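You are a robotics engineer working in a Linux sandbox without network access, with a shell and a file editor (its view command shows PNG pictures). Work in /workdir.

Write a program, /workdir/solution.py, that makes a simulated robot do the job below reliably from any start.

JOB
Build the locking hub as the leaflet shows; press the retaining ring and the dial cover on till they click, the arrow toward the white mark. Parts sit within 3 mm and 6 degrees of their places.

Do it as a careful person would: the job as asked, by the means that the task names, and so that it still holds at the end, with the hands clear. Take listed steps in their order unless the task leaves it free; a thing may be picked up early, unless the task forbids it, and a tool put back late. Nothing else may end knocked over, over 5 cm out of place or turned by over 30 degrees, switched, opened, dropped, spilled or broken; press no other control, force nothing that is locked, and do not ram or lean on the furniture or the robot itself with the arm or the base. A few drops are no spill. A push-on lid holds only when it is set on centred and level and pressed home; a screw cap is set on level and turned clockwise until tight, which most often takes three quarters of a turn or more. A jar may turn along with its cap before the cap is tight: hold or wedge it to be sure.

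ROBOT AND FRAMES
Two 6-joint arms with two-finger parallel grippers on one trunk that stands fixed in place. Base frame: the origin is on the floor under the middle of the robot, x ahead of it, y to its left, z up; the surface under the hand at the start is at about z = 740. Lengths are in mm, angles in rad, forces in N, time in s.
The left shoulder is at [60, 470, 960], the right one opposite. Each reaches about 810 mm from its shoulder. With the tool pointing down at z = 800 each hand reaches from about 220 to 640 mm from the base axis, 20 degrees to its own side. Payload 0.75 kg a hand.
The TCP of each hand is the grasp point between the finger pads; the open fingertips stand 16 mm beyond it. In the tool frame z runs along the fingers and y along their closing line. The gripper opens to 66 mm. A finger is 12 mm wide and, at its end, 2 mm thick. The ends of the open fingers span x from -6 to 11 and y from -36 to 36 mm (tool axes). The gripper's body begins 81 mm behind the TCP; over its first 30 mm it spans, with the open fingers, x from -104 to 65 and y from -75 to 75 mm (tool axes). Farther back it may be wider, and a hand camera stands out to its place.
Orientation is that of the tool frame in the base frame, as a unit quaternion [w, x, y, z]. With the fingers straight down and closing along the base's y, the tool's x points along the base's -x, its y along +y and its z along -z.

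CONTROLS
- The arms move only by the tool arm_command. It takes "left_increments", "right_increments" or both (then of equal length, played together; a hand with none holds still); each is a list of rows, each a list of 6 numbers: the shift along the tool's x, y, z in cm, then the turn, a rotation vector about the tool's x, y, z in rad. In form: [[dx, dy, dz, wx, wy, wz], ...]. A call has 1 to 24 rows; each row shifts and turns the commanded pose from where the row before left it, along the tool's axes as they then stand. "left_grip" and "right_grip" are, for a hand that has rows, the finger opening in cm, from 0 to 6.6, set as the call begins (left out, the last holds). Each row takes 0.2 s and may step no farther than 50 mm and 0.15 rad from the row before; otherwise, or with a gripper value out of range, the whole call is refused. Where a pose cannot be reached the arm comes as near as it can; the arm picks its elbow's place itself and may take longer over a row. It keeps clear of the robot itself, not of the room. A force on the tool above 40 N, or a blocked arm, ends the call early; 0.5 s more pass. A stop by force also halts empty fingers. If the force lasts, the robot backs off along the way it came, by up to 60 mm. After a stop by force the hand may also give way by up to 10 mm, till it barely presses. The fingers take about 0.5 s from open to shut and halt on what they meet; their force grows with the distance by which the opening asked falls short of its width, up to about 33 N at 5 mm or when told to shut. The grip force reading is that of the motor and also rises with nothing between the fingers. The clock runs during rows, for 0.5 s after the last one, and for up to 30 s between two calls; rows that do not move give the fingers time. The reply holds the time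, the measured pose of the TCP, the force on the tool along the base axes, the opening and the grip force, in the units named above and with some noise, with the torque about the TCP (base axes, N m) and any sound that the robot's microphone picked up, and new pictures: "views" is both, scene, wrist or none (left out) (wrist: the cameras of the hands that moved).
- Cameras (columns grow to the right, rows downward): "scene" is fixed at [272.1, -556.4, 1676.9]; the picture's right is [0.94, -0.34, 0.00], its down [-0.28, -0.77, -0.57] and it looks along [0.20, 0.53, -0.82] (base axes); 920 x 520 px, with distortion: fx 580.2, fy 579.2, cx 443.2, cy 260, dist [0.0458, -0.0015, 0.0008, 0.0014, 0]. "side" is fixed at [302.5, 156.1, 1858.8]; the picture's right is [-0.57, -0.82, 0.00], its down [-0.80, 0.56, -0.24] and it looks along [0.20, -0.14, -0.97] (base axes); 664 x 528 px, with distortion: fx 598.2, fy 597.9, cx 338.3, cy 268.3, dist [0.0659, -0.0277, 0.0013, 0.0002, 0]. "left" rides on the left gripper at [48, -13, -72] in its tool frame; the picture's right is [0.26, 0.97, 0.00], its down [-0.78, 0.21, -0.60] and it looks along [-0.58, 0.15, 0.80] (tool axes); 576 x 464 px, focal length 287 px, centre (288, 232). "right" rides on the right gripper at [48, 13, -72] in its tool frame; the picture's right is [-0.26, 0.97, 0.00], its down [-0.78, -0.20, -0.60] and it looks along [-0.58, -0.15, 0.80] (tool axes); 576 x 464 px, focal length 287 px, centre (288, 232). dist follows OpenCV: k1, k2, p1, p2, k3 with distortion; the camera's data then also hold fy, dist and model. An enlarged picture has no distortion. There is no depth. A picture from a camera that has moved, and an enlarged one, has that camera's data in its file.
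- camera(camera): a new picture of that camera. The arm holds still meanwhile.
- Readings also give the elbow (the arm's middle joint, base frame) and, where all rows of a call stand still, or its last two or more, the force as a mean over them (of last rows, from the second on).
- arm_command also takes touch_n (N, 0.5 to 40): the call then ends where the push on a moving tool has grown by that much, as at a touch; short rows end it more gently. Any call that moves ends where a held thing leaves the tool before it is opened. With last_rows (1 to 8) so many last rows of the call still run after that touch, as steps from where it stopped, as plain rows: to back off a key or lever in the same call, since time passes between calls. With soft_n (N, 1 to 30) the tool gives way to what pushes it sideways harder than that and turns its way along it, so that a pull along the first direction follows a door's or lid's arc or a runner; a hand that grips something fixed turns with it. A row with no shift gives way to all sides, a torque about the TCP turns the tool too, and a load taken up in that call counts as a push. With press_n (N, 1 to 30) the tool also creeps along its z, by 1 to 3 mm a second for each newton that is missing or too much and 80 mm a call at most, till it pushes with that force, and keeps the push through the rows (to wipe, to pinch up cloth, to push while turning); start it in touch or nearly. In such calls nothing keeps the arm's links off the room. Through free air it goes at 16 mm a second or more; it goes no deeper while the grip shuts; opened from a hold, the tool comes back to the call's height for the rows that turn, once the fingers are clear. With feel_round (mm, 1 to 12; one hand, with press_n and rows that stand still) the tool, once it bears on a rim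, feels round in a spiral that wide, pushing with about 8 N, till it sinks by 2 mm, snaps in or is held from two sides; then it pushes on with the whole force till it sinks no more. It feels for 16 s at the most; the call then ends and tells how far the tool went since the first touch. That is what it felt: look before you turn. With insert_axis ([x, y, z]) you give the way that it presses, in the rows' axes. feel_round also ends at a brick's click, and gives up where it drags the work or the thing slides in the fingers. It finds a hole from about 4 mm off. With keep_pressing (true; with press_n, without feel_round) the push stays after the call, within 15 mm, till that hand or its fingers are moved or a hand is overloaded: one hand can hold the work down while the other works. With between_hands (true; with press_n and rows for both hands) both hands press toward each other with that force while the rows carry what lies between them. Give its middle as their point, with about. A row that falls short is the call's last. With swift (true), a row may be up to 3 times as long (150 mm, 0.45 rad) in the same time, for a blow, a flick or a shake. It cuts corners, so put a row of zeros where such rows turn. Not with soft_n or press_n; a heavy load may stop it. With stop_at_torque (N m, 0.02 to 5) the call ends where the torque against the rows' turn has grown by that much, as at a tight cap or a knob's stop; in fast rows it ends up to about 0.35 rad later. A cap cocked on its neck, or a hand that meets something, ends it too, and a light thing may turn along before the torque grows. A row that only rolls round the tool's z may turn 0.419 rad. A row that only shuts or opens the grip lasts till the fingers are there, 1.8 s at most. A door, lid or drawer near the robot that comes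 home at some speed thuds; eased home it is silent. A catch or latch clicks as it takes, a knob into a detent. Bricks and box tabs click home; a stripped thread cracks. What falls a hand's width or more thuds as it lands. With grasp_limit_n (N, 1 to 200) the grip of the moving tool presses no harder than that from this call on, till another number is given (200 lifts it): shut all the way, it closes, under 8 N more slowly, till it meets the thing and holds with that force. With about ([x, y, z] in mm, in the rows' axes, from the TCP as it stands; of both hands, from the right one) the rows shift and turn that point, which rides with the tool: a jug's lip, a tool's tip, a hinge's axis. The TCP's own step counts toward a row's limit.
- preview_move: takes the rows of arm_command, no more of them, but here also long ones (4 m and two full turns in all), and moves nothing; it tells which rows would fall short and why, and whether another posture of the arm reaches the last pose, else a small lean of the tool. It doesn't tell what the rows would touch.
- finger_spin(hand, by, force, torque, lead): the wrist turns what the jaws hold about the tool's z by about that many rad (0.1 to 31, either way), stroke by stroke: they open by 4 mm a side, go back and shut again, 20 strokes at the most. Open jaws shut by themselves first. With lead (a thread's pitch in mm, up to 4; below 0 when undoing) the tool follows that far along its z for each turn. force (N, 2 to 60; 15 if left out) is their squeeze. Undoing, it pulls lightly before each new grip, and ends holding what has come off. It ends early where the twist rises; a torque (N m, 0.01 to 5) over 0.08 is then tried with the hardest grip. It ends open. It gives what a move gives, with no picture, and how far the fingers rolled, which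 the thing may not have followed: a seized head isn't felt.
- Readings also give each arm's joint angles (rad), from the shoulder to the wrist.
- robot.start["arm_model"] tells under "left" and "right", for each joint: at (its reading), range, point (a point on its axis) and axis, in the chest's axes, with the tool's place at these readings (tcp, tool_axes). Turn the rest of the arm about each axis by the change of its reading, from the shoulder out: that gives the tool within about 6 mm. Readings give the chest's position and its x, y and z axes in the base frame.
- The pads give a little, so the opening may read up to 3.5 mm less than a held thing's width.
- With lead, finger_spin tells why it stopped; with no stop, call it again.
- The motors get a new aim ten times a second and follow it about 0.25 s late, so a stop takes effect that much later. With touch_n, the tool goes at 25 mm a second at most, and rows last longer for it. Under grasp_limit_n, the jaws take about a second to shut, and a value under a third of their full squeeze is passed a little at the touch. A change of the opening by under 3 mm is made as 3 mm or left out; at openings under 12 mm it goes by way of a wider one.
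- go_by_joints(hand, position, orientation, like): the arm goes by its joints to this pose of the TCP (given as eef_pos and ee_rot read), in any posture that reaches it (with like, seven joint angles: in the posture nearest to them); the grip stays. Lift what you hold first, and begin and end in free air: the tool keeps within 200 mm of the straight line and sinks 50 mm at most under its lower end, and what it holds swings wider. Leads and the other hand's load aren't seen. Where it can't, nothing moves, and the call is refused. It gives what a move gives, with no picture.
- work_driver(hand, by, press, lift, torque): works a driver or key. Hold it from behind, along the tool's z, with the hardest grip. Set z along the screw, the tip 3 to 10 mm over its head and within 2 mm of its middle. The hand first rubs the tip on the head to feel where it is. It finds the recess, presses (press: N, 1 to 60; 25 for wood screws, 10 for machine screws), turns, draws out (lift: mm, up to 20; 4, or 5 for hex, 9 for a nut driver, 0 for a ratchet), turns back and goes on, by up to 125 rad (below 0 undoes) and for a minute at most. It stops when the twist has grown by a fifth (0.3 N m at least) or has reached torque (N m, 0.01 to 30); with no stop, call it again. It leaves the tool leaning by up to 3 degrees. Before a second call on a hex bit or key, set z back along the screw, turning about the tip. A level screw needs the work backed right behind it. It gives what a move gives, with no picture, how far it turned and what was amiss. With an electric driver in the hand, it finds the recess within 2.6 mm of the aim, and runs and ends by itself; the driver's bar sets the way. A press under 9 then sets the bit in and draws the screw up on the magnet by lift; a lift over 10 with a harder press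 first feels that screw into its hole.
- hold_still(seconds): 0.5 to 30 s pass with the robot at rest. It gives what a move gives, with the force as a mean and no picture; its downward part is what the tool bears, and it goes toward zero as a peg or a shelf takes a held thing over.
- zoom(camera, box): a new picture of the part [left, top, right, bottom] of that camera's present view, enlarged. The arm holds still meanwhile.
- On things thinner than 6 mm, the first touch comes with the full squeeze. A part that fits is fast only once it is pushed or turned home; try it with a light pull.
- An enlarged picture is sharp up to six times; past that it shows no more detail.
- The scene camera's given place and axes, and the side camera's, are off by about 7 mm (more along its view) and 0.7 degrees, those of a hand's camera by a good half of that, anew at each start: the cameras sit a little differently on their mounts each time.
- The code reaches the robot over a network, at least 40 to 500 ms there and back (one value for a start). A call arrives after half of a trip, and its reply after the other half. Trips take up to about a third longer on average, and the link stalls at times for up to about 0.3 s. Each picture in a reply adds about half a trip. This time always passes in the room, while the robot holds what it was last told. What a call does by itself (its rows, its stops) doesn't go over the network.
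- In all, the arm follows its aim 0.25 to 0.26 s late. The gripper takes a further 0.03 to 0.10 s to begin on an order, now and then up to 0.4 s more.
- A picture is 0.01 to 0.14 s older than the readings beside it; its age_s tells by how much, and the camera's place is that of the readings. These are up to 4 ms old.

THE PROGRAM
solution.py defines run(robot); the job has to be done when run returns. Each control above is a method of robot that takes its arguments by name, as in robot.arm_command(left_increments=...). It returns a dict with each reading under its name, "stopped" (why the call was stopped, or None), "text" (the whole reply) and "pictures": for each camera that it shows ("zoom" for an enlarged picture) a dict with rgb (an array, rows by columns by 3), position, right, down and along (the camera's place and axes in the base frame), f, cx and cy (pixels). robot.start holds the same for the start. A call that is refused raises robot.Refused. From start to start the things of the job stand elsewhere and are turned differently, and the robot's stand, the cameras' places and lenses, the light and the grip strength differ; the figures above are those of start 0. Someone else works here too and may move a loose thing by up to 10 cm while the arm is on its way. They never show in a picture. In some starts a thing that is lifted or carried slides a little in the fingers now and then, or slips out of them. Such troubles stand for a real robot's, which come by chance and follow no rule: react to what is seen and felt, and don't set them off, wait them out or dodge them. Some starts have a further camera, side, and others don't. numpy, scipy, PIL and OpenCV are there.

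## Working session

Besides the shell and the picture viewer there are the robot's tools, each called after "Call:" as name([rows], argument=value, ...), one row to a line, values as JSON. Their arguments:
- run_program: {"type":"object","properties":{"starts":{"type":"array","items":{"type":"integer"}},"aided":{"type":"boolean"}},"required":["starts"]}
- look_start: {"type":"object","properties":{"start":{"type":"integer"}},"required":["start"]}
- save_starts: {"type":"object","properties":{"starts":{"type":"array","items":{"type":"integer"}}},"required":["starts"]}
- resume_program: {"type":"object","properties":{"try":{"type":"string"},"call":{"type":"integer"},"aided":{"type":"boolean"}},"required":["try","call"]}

Start 0 reads:
time_s: 0.0
left_eef_pos: [268.7, 111.0, 1085.5]
left_ee_rot: [-0.003, 0.0, 1.0, 0.004]
left_ft_force: [1.8, -1.0, 0.3]
left_moment: [0.01, 0.0, 0.0]
left_width: 66.0
left_gripper_force: 0.1
left_joint angles: [1.044, 0.209, 0.0, 1.213, 0.002, 1.73, 1.044]
left_elbow: [121.1, 366.0, 1241.1]
right_eef_pos: [277.9, -83.9, 1058.1]
right_ee_rot: [-0.004, 0.0, 1.0, -0.005]
right_ft_force: [-0.1, 0.1, 0.4]
right_moment: [-0.02, 0.01, 0.0]
right_width: 66.0
right_gripper_force: 0.1
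right_joint angles: [1.058, 0.307, 0.0, 1.164, 0.0, 1.684, 1.056]
right_elbow: [131.8, -341.8, 1228.2]
chest position: [-0.0, -0.1, 960.0]
chest axes: [[1.0, 0.0, 0.0], [0.0, 1.0, 0.0], [0.0, 0.0, 1.0]]
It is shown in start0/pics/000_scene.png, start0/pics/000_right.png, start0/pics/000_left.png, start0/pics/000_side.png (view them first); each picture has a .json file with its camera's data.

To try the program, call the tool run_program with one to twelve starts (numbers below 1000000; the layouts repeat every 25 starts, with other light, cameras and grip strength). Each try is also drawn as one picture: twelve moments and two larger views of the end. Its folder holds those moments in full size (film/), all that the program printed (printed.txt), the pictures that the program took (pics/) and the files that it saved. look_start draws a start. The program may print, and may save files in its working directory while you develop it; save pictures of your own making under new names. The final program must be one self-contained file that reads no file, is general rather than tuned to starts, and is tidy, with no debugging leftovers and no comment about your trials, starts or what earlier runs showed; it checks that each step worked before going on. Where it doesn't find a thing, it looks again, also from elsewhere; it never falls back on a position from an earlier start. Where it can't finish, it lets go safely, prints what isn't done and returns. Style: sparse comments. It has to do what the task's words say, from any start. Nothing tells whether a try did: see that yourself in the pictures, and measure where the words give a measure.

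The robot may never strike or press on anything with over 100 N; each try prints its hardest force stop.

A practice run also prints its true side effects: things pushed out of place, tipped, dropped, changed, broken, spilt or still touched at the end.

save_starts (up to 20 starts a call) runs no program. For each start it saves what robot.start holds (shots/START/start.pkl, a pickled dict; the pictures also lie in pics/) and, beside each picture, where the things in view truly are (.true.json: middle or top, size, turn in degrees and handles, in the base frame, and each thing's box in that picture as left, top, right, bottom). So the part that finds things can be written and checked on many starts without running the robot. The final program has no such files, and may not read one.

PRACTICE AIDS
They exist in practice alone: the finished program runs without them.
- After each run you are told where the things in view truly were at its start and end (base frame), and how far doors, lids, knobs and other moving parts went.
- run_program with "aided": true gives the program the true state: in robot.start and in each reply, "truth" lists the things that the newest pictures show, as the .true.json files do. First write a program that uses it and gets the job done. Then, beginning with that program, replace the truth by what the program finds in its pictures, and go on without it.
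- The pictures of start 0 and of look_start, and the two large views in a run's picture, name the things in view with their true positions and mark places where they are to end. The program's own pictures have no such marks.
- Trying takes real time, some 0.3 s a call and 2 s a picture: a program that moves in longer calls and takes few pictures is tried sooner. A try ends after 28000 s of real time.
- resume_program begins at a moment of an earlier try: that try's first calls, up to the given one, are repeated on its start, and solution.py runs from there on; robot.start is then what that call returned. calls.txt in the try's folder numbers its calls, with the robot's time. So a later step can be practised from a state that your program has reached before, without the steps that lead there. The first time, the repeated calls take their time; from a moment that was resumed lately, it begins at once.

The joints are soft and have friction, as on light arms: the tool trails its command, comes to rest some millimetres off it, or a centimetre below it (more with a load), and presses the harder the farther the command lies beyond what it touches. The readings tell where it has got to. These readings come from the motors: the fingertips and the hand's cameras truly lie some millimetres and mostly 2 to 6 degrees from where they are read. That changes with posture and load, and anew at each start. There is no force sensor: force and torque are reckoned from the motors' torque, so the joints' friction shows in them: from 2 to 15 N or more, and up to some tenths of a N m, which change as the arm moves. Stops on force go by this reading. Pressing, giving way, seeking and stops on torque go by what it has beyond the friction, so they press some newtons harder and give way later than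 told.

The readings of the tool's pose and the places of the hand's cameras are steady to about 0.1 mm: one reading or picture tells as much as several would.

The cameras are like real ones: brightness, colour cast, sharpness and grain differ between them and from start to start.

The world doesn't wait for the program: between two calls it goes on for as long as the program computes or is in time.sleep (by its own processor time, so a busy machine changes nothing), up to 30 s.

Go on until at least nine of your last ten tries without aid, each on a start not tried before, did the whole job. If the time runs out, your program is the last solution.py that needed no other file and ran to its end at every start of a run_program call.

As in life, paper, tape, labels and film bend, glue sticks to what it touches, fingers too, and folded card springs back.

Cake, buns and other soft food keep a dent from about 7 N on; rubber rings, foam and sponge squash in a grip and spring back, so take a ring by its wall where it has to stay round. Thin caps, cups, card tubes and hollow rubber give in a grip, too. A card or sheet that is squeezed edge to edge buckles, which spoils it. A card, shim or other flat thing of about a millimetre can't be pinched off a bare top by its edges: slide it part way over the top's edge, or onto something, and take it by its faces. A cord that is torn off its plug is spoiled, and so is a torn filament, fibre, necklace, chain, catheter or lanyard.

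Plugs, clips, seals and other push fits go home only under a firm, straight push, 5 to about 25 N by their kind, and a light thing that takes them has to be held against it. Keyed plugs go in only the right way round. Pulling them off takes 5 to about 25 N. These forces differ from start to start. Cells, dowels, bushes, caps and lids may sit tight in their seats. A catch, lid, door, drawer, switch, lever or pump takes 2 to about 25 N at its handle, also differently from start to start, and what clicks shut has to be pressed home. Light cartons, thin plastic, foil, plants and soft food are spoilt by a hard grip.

```bash
cd /workdir; ls -laR . | head -60; nproc; free -g; python3 -c "import cv2, numpy, scipy; print(cv2.__version__, numpy.__version__, scipy.__version__)"; for f in start0/pics/*.json; do echo $f; cat $f; echo; done
```

```text
.:
total 16
drwxr-xr-x  4 agent agent 4096 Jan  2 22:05 .
drwxr-xr-x 22 root  root  4096 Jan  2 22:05 ..
drwxr-xr-x  2 agent agent 4096 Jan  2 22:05 pics
drwxr-xr-x  3 agent agent 4096 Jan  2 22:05 start0

./pics:
total 8
drwxr-xr-x 2 agent agent 4096 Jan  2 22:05 .
drwxr-xr-x 4 agent agent 4096 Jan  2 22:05 ..

./start0:
total 12
drwxr-xr-x 3 agent agent 4096 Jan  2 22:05 .
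drwxr-xr-x 4 agent agent 4096 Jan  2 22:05 ..
drwxr-xr-x 2 agent agent 4096 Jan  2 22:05 pics

./start0/pics:
total 1856
drwxr-xr-x 2 agent agent   4096 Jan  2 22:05 .
drwxr-xr-x 3 agent agent   4096 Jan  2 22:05 ..
-rw-r--r-- 1 agent agent    195 Jan  1  1970 000_left.json
-rw-r--r-- 1 agent agent 318694 Jan  1  1970 000_left.png
-rw-r--r-- 1 agent agent    198 Jan  1  1970 000_right.json
-rw-r--r-- 1 agent agent 430297 Jan  1  1970 000_right.png
-rw-r--r-- 1 agent agent    274 Jan  1  1970 000_scene.json
-rw-r--r-- 1 agent agent 604768 Jan  1  1970 000_scene.png
-rw-r--r-- 1 agent agent    275 Jan  1  1970 000_side.json
-rw-r--r-- 1 agent agent 513731 Jan  1  1970 000_side.png
2
               total        used        free      shared  buff/cache   available
Mem:               3           0           3           0           0           3
Swap:              0           0           0
4.12.0 2.3.5 1.16.1
start0/pics/000_left.json
{"position": [220.3, 96.6, 1158.1], "right": [-0.2571, 0.9663, 0.0113], "down": [0.7792, 0.2003, 0.5939], "along": [0.5716, 0.1615, -0.8044], "f": 286.7, "cx": 288.0, "cy": 232.0, "age_s": 0.042}
start0/pics/000_right.json
{"position": [229.8, -70.4, 1131.3], "right": [0.2551, 0.9669, -0.0114], "down": [0.7797, -0.1987, 0.5938], "along": [0.5718, -0.1603, -0.8046], "f": 286.7, "cx": 288.0, "cy": 232.0, "age_s": 0.041}
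start0/pics/000_scene.json
{"position": [272.1, -556.4, 1676.9], "right": [0.939, -0.3439, 0.0], "down": [-0.2828, -0.7722, -0.5689], "along": [0.1956, 0.5342, -0.8224], "f": 580.2, "cx": 443.2, "cy": 260.0, "fy": 579.2, "dist": [0.0458, -0.0015, 0.0008, 0.0014, 0], "model": "radial", "age_s": 0.016}
start0/pics/000_side.json
{"position": [302.5, 156.1, 1858.8], "right": [-0.5736, -0.8192, 0.0], "down": [-0.7953, 0.5568, -0.2398], "along": [0.1964, -0.1375, -0.9708], "f": 598.2, "cx": 338.3, "cy": 268.3, "fy": 597.9, "dist": [0.0659, -0.0277, 0.0013, 0.0002, 0], "model": "radial", "age_s": 0.017}
```

View /workdir/start0/pics/000_scene.png

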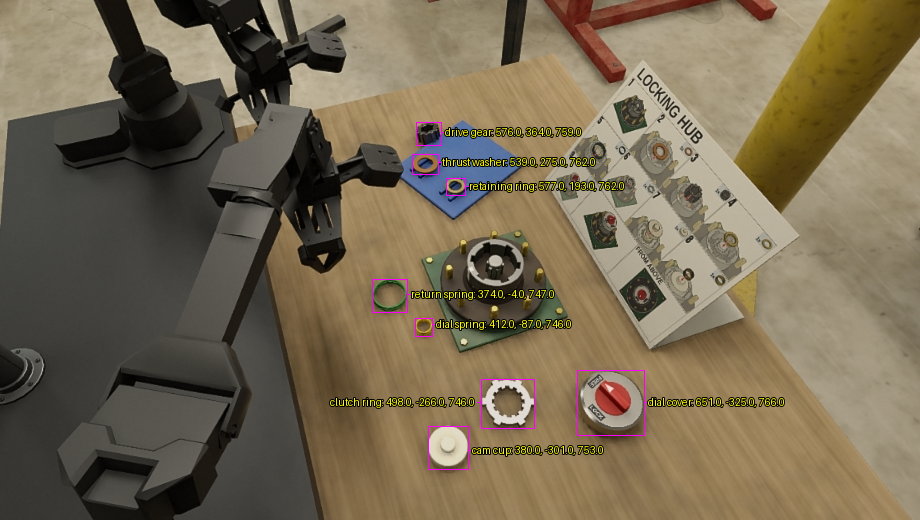

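View /workdir/start0/pics/000_right.png

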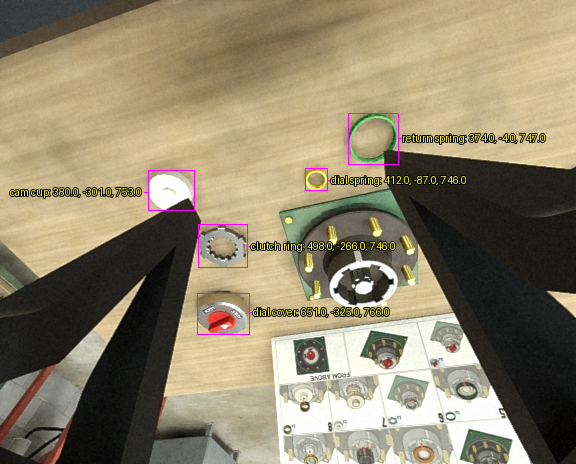

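View /workdir/start0/pics/000_left.png

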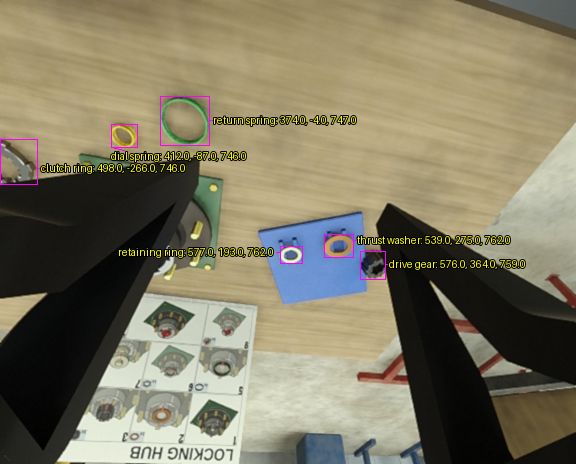

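View /workdir/start0/pics/000_side.png

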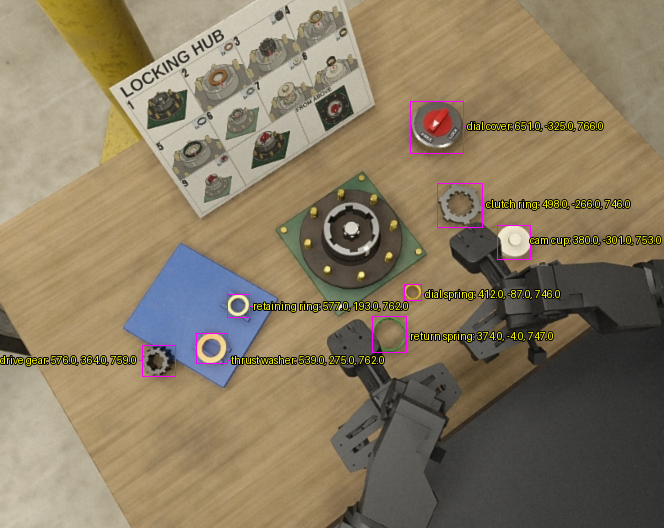

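Call:
save_starts(starts=[0,1,2,3,4,5,6,7,8,9,10,11,12,13,14,15,16,17,18,19])

```text
shots/0: start.pkl, pics/000_scene.true.json, pics/000_right.true.json, pics/000_left.true.json, pics/000_side.true.json
shots/1: start.pkl, pics/000_scene.true.json, pics/000_right.true.json, pics/000_left.true.json, pics/000_side.true.json
shots/2: start.pkl, pics/000_scene.true.json, pics/000_right.true.json, pics/000_left.true.json, pics/000_side.true.json
shots/3: start.pkl, pics/000_scene.true.json, pics/000_right.true.json, pics/000_left.true.json, pics/000_side.true.json
shots/4: start.pkl, pics/000_scene.true.json, pics/000_right.true.json, pics/000_left.true.json, pics/000_side.true.json
shots/5: start.pkl, pics/000_scene.true.json, pics/000_right.true.json, pics/000_left.true.json, pics/000_side.true.json
shots/6: start.pkl, pics/000_scene.true.json, pics/000_right.true.json, pics/000_left.true.json, pics/000_side.true.json
shots/7: start.pkl, pics/000_scene.true.json, pics/000_right.true.json, pics/000_left.true.json, pics/000_side.true.json
shots/8: start.pkl, pics/000_scene.true.json, pics/000_right.true.json, pics/000_left.true.json, pics/000_side.true.json
shots/9: start.pkl, pics/000_scene.true.json, pics/000_right.true.json, pics/000_left.true.json, pics/000_side.true.json
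shots/10: start.pkl, pics/000_scene.true.json, pics/000_right.true.json, pics/000_left.true.json, pics/000_side.true.json
shots/11: start.pkl, pics/000_scene.true.json, pics/000_right.true.json, pics/000_left.true.json, pics/000_side.true.json
shots/12: start.pkl, pics/000_scene.true.json, pics/000_right.true.json, pics/000_left.true.json, pics/000_side.true.json
shots/13: start.pkl, pics/000_scene.true.json, pics/000_right.true.json, pics/000_left.true.json, pics/000_side.true.json
shots/14: start.pkl, pics/000_scene.true.json, pics/000_right.true.json, pics/000_left.true.json, pics/000_side.true.json
shots/15: start.pkl, pics/000_scene.true.json, pics/000_right.true.json, pics/000_left.true.json, pics/000_side.true.json
shots/16: start.pkl, pics/000_scene.true.json, pics/000_right.true.json, pics/000_left.true.json, pics/000_side.true.json
shots/17: start.pkl, pics/000_scene.true.json, pics/000_right.true.json, pics/000_left.true.json, pics/000_side.true.json
shots/18: start.pkl, pics/000_scene.true.json, pics/000_right.true.json, pics/000_left.true.json, pics/000_side.true.json
shots/19: start.pkl, pics/000_scene.true.json, pics/000_right.true.json, pics/000_left.true.json, pics/000_side.true.json
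```

```bash
cd /workdir; cat > solution.py <<'EOF'
import numpy as np, cv2
def run(robot):
    print({k:(v if k not in('pictures',) else list(v)) for k,v in robot.start.items()})
    for cam,box in [('side',[100,0,380,220]),('side',[110,40,220,150]),('side',[190,20,300,130]),('side',[250,0,360,110]),('side',[150,120,260,230]),('side',[220,70,330,180]),('side',[280,50,390,160]),('side',[270,170,430,310]),('side',[300,180,400,280]),('scene',[540,50,800,350]),('scene',[420,220,570,355]),('scene',[400,110,520,220])]:
        r=robot.zoom(camera=cam,box=box)
        p=r['pictures']['zoom']
        print(r['text'], p['rgb'].shape, {k:v for k,v in p.items() if k!='rgb'})
EOF
```

```text
(no output)
```

Call:
run_program(starts=[0], aided=true)

```text
start 0: the program ran to its end; ended at 2 s after 12 calls; force stops 0; side effects: none; picture: runs/002_start0/film.png
truly, at the start (base frame, mm): thrust washer middle [539.0, 275.0, 762.0], turned -65.0 degrees; drive gear middle [576.0, 364.0, 759.0], turned -170.0 degrees; return spring middle [374.0, -4.0, 747.0], turned -129.0 degrees; dial spring middle [412.0, -87.0, 746.0], turned -127.0 degrees; clutch ring middle [498.0, -266.0, 746.0], turned 100.0 degrees; cam cup middle [380.0, -301.0, 753.0], turned -125.0 degrees; retaining ring middle [577.0, 193.0, 762.0], turned -65.0 degrees; dial cover middle [651.0, -325.0, 766.0], turned -162.0 degrees
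truly, at the end (base frame, mm): thrust washer middle [539.0, 275.0, 762.0], turned -65.0 degrees; drive gear middle [576.0, 364.0, 759.0], turned -170.0 degrees; return spring middle [374.0, -4.0, 747.0], turned -129.0 degrees; dial spring middle [412.0, -87.0, 746.0], turned -127.0 degrees; clutch ring middle [498.0, -266.0, 746.0], turned 100.0 degrees; cam cup middle [380.0, -301.0, 753.0], turned -125.0 degrees; retaining ring middle [577.0, 193.0, 762.0], turned -65.0 degrees; dial cover middle [651.0, -325.0, 766.0], turned -162.0 degrees
: array([-0.7953,  0.5568, -0.2398]), 'along': array([ 0.1964, -0.1375, -0.9708]), 'f': 2898.5, 'cx': 492.6, 'cy': 1287.2, 'age_s': 0.017}
4.77 times; it has an f, cx and cy of its own (524, 664, 3) {'position': array([ 302.5,  156.1, 1858.8]), 'right': array([-0.5736, -0.8192,  0.    ]), 'down': array([-0.7953,  0.5568, -0.2398]), 'along': array([ 0.1964, -0.1375, -0.9708]), 'f': 2855.4, 'cx': 964.6, 'cy': 705.6, 'age_s': 0.021}
4.79 times; it has an f, cx and cy of its own (524, 664, 3) {'position': array([ 302.5,  156.1, 1858.8]), 'right': array([-0.5736, -0.8192,  0.    ]), 'down': array([-0.7953,  0.5568, -0.2398]), 'along': array([ 0.1964, -0.1375, -0.9708]), 'f': 2866.1, 'cx': 634.1, 'cy': 945.4, 'age_s': 0.015}
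4.81 times; it has an f, cx and cy of its own (524, 664, 3) {'position': array([ 302.5,  156.1, 1858.8]), 'right': array([-0.5736, -0.8192,  0.    ]), 'down': array([-0.7953,  0.5568, -0.2398]), 'along': array([ 0.1964, -0.1375, -0.9708]), 'f': 2878.9, 'cx': 347.6, 'cy': 1043.9, 'age_s': 0.018}
3.74 times; it has an f, cx and cy of its own (524, 664, 3) {'position': array([ 302.5,  156.1, 1858.8]), 'right': array([-0.5736, -0.8192,  0.    ]), 'down': array([-0.7953,  0.5568, -0.2398]), 'along': array([ 0.1964, -0.1375, -0.9708]), 'f': 2238.0, 'cx': 288.2, 'cy': 367.6, 'age_s': 0.042}
5.24 times; it has an f, cx and cy of its own (524, 664, 3) {'position': array([ 302.5,  156.1, 1858.8]), 'right': array([-0.5736, -0.8192,  0.    ]), 'down': array([-0.7953,  0.5568, -0.2398]), 'along': array([ 0.1964, -0.1375, -0.9708]), 'f': 3132.5, 'cx': 270.8, 'cy': 461.9, 'age_s': 0.018}
1.73 times; it has an f, cx and cy of its own (518, 920, 3) {'position': array([ 272.1, -556.4, 1676.9]), 'right': array([ 0.939 , -0.3439,  0.    ]), 'down': array([-0.2828, -0.7722, -0.5689]), 'along': array([ 0.1956,  0.5342, -0.8224]), 'f': 1004.7, 'cx': 114.0, 'cy': 361.8, 'age_s': 0.022}
3.83 times; it has an f, cx and cy of its own (518, 920, 3) {'position': array([ 272.1, -556.4, 1676.9]), 'right': array([ 0.939 , -0.3439,  0.    ]), 'down': array([-0.2828, -0.7722, -0.5689]), 'along': array([ 0.1956,  0.5342, -0.8224]), 'f': 2222.9, 'cx': 262.1, 'cy': 153.4, 'age_s': 0.019}
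4.71 times; it has an f, cx and cy of its own (518, 920, 3) {'position': array([ 272.1, -556.4, 1676.9]), 'right': array([ 0.939 , -0.3439,  0.    ]), 'down': array([-0.2828, -0.7722, -0.5689]), 'along': array([ 0.1956,  0.5342, -0.8224]), 'f': 2732.8, 'cx': 381.2, 'cy': 705.8, 'age_s': 0.032}
```

```bash
cd /workdir; ls -R runs | head -60; head -c 6000 runs/002_start0/printed.txt; cat runs/002_start0/calls.txt; cat shots/0/pics/000_side.true.json
```

```text
runs:
002_start0

runs/002_start0:
calls.txt
film
film.png
pics
printed.txt
solution.py

runs/002_start0/film:
00_0s.png
01_0s.png
02_0s.png
03_0s.png
04_0s.png
05_0s.png
06_2s.png
07_2s.png
08_2s.png
09_2s.png
10_2s.png
11_2s.png

runs/002_start0/pics:
000_left.json
000_left.png
000_right.json
000_right.png
000_scene.json
000_scene.png
000_side.json
000_side.png
001_zoom.json
001_zoom.png
002_zoom.json
002_zoom.png
003_zoom.json
003_zoom.png
004_zoom.json
004_zoom.png
005_zoom.json
005_zoom.png
006_zoom.json
006_zoom.png
007_zoom.json
007_zoom.png
008_zoom.json
008_zoom.png
009_zoom.json
009_zoom.png
010_zoom.json
010_zoom.png
011_zoom.json
011_zoom.png
012_zoom.json
012_zoom.png
{'stopped': None, 'text': 'time_s: 0.0\nleft_eef_pos: [268.7, 111.0, 1085.5]\nleft_ee_rot: [-0.003, 0.0, 1.0, 0.004]\nleft_ft_force: [1.8, -1.0, 0.3]\nleft_moment: [0.01, 0.0, 0.0]\nleft_width: 66.0\nleft_gripper_force: 0.1\nleft_joint angles: [1.044, 0.209, 0.0, 1.213, 0.002, 1.73, 1.044]\nleft_elbow: [121.1, 366.0, 1241.1]\nright_eef_pos: [277.9, -83.9, 1058.1]\nright_ee_rot: [-0.004, 0.0, 1.0, -0.005]\nright_ft_force: [-0.1, 0.1, 0.4]\nright_moment: [-0.02, 0.01, 0.0]\nright_width: 66.0\nright_gripper_force: 0.1\nright_joint angles: [1.058, 0.307, 0.0, 1.164, 0.0, 1.684, 1.056]\nright_elbow: [131.8, -341.8, 1228.2]\nchest position: [-0.0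, -0.1, 960.0]\nchest axes: [[1.0, 0.0, 0.0], [0.0, 1.0, 0.0], [0.0, 0.0, 1.0]]', 'time_s': 0.0, 'left_eef_pos': [268.7, 111.0, 1085.5], 'left_ee_rot': [-0.003, 0.0, 1.0, 0.004], 'left_ft_force': [1.8, -1.0, 0.3], 'left_moment': [0.01, 0.0, 0.0], 'left_width': 66.0, 'left_gripper_force': 0.1, 'left_joint angles': [1.044, 0.209, 0.0, 1.213, 0.002, 1.73, 1.044], 'left_elbow': [121.1, 366.0, 1241.1], 'right_eef_pos': [277.9, -83.9, 1058.1], 'right_ee_rot': [-0.004, 0.0, 1.0, -0.005], 'right_ft_force': [-0.1, 0.1, 0.4], 'right_moment': [-0.02, 0.01, 0.0], 'right_width': 66.0, 'right_gripper_force': 0.1, 'right_joint angles': [1.058, 0.307, 0.0, 1.164, 0.0, 1.684, 1.056], 'right_elbow': [131.8, -341.8, 1228.2], 'chest position': [-0.0, -0.1, 960.0], 'chest axes': [[1.0, 0.0, 0.0], [0.0, 1.0, 0.0], [0.0, 0.0, 1.0]], 'truth': [{'name': 'thrust washer', 'centre': [539.0, 275.0, 762.0], 'size': [54.0, 54.0, 4.0], 'yaw': -65.0, 'tilt': 0, 'foot_top_z': [760.0, 764.0]}, {'name': 'drive gear', 'centre': [576.0, 364.0, 759.0], 'size': [51.0, 51.0, 26.0], 'yaw': -170.0, 'tilt': 16, 'foot_top_z': [738.0, 780.0]}, {'name': 'return spring', 'centre': [374.0, -4.0, 747.0], 'size': [63.0, 63.0, 14.0], 'yaw': -129.0, 'tilt': 0, 'foot_top_z': [740.0, 754.0]}, {'name': 'dial spring', 'centre': [412.0, -87.0, 746.0], 'size': [30.0, 30.0, 12.0], 'yaw': -127.0, 'tilt': 0, 'foot_top_z': [740.0, 752.0]}, {'name': 'clutch ring', 'centre': [498.0, -266.0, 746.0], 'size': [85.0, 79.0, 12.0], 'yaw': 100.0, 'tilt': 0, 'foot_top_z': [740.0, 752.0]}, {'name': 'cam cup', 'centre': [380.0, -301.0, 753.0], 'size': [62.0, 62.0, 26.0], 'yaw': -125.0, 'tilt': 0, 'foot_top_z': [740.0, 766.0]}, {'name': 'retaining ring', 'centre': [577.0, 193.0, 762.0], 'size': [40.0, 40.0, 5.0], 'yaw': -65.0, 'tilt': 0, 'foot_top_z':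 [760.0, 765.0]}, {'name': 'dial cover', 'centre': [651.0, -325.0, 766.0], 'size': [100.0, 100.0, 52.0], 'yaw': -162.0, 'tilt': 0, 'foot_top_z': [740.0, 792.0]}], 'pictures': ['scene', 'right', 'left', 'side'], 'arm_model': {'left': {'at': [1.04406, 0.20979, 0.0, 1.213, 0.00105, 1.73032, 1.04353], 'range': [[-3.05433, 3.05433], [-1.81514, 1.22173], [0.0, 0.0], [0.03491, 3.10669], [-3.05433, 3.05433], [-1.8326, 2.19911], [-3.05433, 3.05433]], 'point': [[60.0, 470.0, -48.1], [60.0, 470.0, 0.0], [60.0, 470.0, 0.0], [120.7, 365.6, 281.0], [220.1, 194.6, 310.5], [269.8, 109.1, 325.3], [269.1, 110.1, 220.5]], 'axis': [[0.0, 0.0, -1.0], [0.8645, 0.5027, 0.0], [0.0, 0.0, 0.0], [0.8645, 0.5027, 0.0], [-0.4972, 0.855, -0.1474], [0.8646, 0.5025, -0.0011], [0.0068, -0.0095, 0.9999]], 'slides': [False, False, False, False, False, False, False], 'tcp': [268.5, 111.0, 125.5], 'tool_axes': [[-1.0, -0.0001, 0.006], [-0.0001, 1.0, 0.0095], [-0.006, 0.0095, -0.9999]]}, 'right': {'at': [1.05715, 0.30683, 0.0, 1.16448, 0.0007, 1.68337, 1.0561], 'range': [[-3.05433, 3.05433], [-1.81514, 1.22173], [0.0, 0.0], [0.03491, 3.10669], [-3.05433, 3.05433], [-1.8326, 2.19911], [-3.05433, 3.05433]], 'point': [[60.0, -470.0, -48.0], [60.0, -470.0, 0.0], [60.0, -470.0, 0.0], [132.4, -341.7, 268.0], [230.2, -168.3, 287.9], [279.1, -81.7, 297.8], [278.4, -82.8, 193.1]], 'axis': [[0.0, 0.0, 1.0], [-0.8709, 0.4914, 0.0], [0.0, 0.0, 0.0], [-0.8709, 0.4914, 0.0], [0.4889, 0.8666, 0.0993], [-0.871, 0.4913, 0.0007], [-0.007, -0.0111, -0.9999]], 'slides': [False, False, False, False, False, False, False], 'tcp': [277.8, -83.9, 98.1], 'tool_axes': [[-1.0, -0.0002, 0.0063], [-0.0003, 0.9999, -0.0111], [-0.0063, -0.0111, -0.9999]]}}}
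2.39 times; it has an f, cx and cy of its own (524, 664, 3) {'position': array([ 302.5,  156.1, 1858.8]), 'right': array([-0.5736, -0.8192,  0.    ]), 'down': array([-0.7953,  0.5568, -0.2398]), 'along': array([ 0.1964, -0.1375, -0.9708]), 'f': 1430.1, 'cx': 564.3, 'cy': 636.7, 'age_s': 0.023}
4.80 times; it has an f, cx and cy of its own (524, 664, 3) {'position': array([ 302.5,  156.1, 1858.8]), 'right': array([-0.5736, -0.8192,  0.    ]), 'down': array([-0.7953,  0.5568, -0.2398]), 'along': array([ 0.1964, -0.1375, -0.9708]), 'f': 2872.4, 'cx': 1155.8, 'cy': 1086.6, 'age_s': 0.034}
4.82 times; it has an f, cx and cy of its own (524, 664, 3) {'position': array([ 302.5,  156.1, 1858.8]), 'right': array([-0.5736, -0.8192,  0.    ]), 'down': array([-0.7953,  0.5568, -0.2398]), 'along': array([ 0.1964, -0.1375, -0.9708]), 'f': 2881.1, 'cx': 778.3, 'cy': 1186.0, 'age_s': 0.047}
4.85 times; it has an f, cx and cy of its own (524, 664, 3) {'position': array([ 302.5,  156.1, 1858.8]), 'right': array([-0.5736, -0.8192,  0.    ]), 'down': array([-0.7953,  0.5568, -0.2398]), 'along': array([ 0.1964, -0.1375, -0.9708]), 'f': 2898.5, 'cx': 492.6, 'cy': 1287.2, 'age_s': 0.017}
4.77 times; it has an f, cx and cy of its own (524, 664, 3) {'position': array([ 302.5,  156.1, 1858.8]), 'right': array([-0.5736, -0.8192,  0.    ]), 'down': array([-0.7953,  0.5568, -0.2398]), 'along': array([ 0.1964, -0.1375, -0.9708]), 'f': 2855.4, 'cx': 964.6, 'cy': 705.6, 'age_s': 0.021}
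4.79 times; it has an f, cx and cy of its own (524, 664, 3) {'position': array([ 302.5,  156.1, 1858.8]), 'right': array([-0.5736, -0.8192,  0.    ]), 'down': array([-0.7953,  0.5568, -0.2398]), 'along': array([ 0.1964, -0.1375, -0.9708]), 'f': 2866.1, 'cx': 634.1, 'cy': 945.4, 'age_s': 0.015}
4.81 times; it has an f, cx and cy of its own (524, 61 0.1 s zoom
2 0.3 s zoom
3 0.5 s zoom
4 0.7 s zoom
5 0.9 s zoom
6 1.0 s zoom
7 1.2 s zoom
8 1.4 s zoom
9 1.6 s zoom
10 1.8 s zoom
11 2.0 s zoom
12 2.2 s zoom
{"time_s": 0.0, "things": [{"name": "thrust washer", "centre": [539.0, 275.0, 762.0], "size": [54.0, 54.0, 4.0], "yaw": -65.0, "tilt": 0, "foot_top_z": [760.0, 764.0], "box": [196, 333, 227, 363]}, {"name": "drive gear", "centre": [576.0, 364.0, 759.0], "size": [51.0, 51.0, 26.0], "yaw": -170.0, "tilt": 16, "foot_top_z": [738.0, 780.0], "box": [142, 345, 175, 376]}, {"name": "return spring", "centre": [374.0, -4.0, 747.0], "size": [63.0, 63.0, 14.0], "yaw": -129.0, "tilt": 0, "foot_top_z": [740.0, 754.0], "box": [372, 316, 406, 352]}, {"name": "dial spring", "centre": [412.0, -87.0, 746.0], "size": [30.0, 30.0, 12.0], "yaw": -127.0, "tilt": 0, "foot_top_z": [740.0, 752.0], "box": [404, 284, 421, 300]}, {"name": "clutch ring", "centre": [498.0, -266.0, 746.0], "size": [85.0, 79.0, 12.0], "yaw": 100.0, "tilt": 0, "foot_top_z": [740.0, 752.0], "box": [437, 183, 482, 227]}, {"name": "cam cup", "centre": [380.0, -301.0, 753.0], "size": [62.0, 62.0, 26.0], "yaw": -125.0, "tilt": 0, "foot_top_z": [740.0, 766.0], "box": [497, 225, 530, 259]}, {"name": "retaining ring", "centre": [577.0, 193.0, 762.0], "size": [40.0, 40.0, 5.0], "yaw": -65.0, "tilt": 0, "foot_top_z": [760.0, 765.0], "box": [227, 294, 249, 317]}, {"name": "dial cover", "centre": [651.0, -325.0, 766.0], "size": [100.0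, 100.0, 52.0], "yaw": -162.0, "tilt": 0, "foot_top_z": [740.0, 792.0], "box": [410, 101, 463, 153]}]}
```

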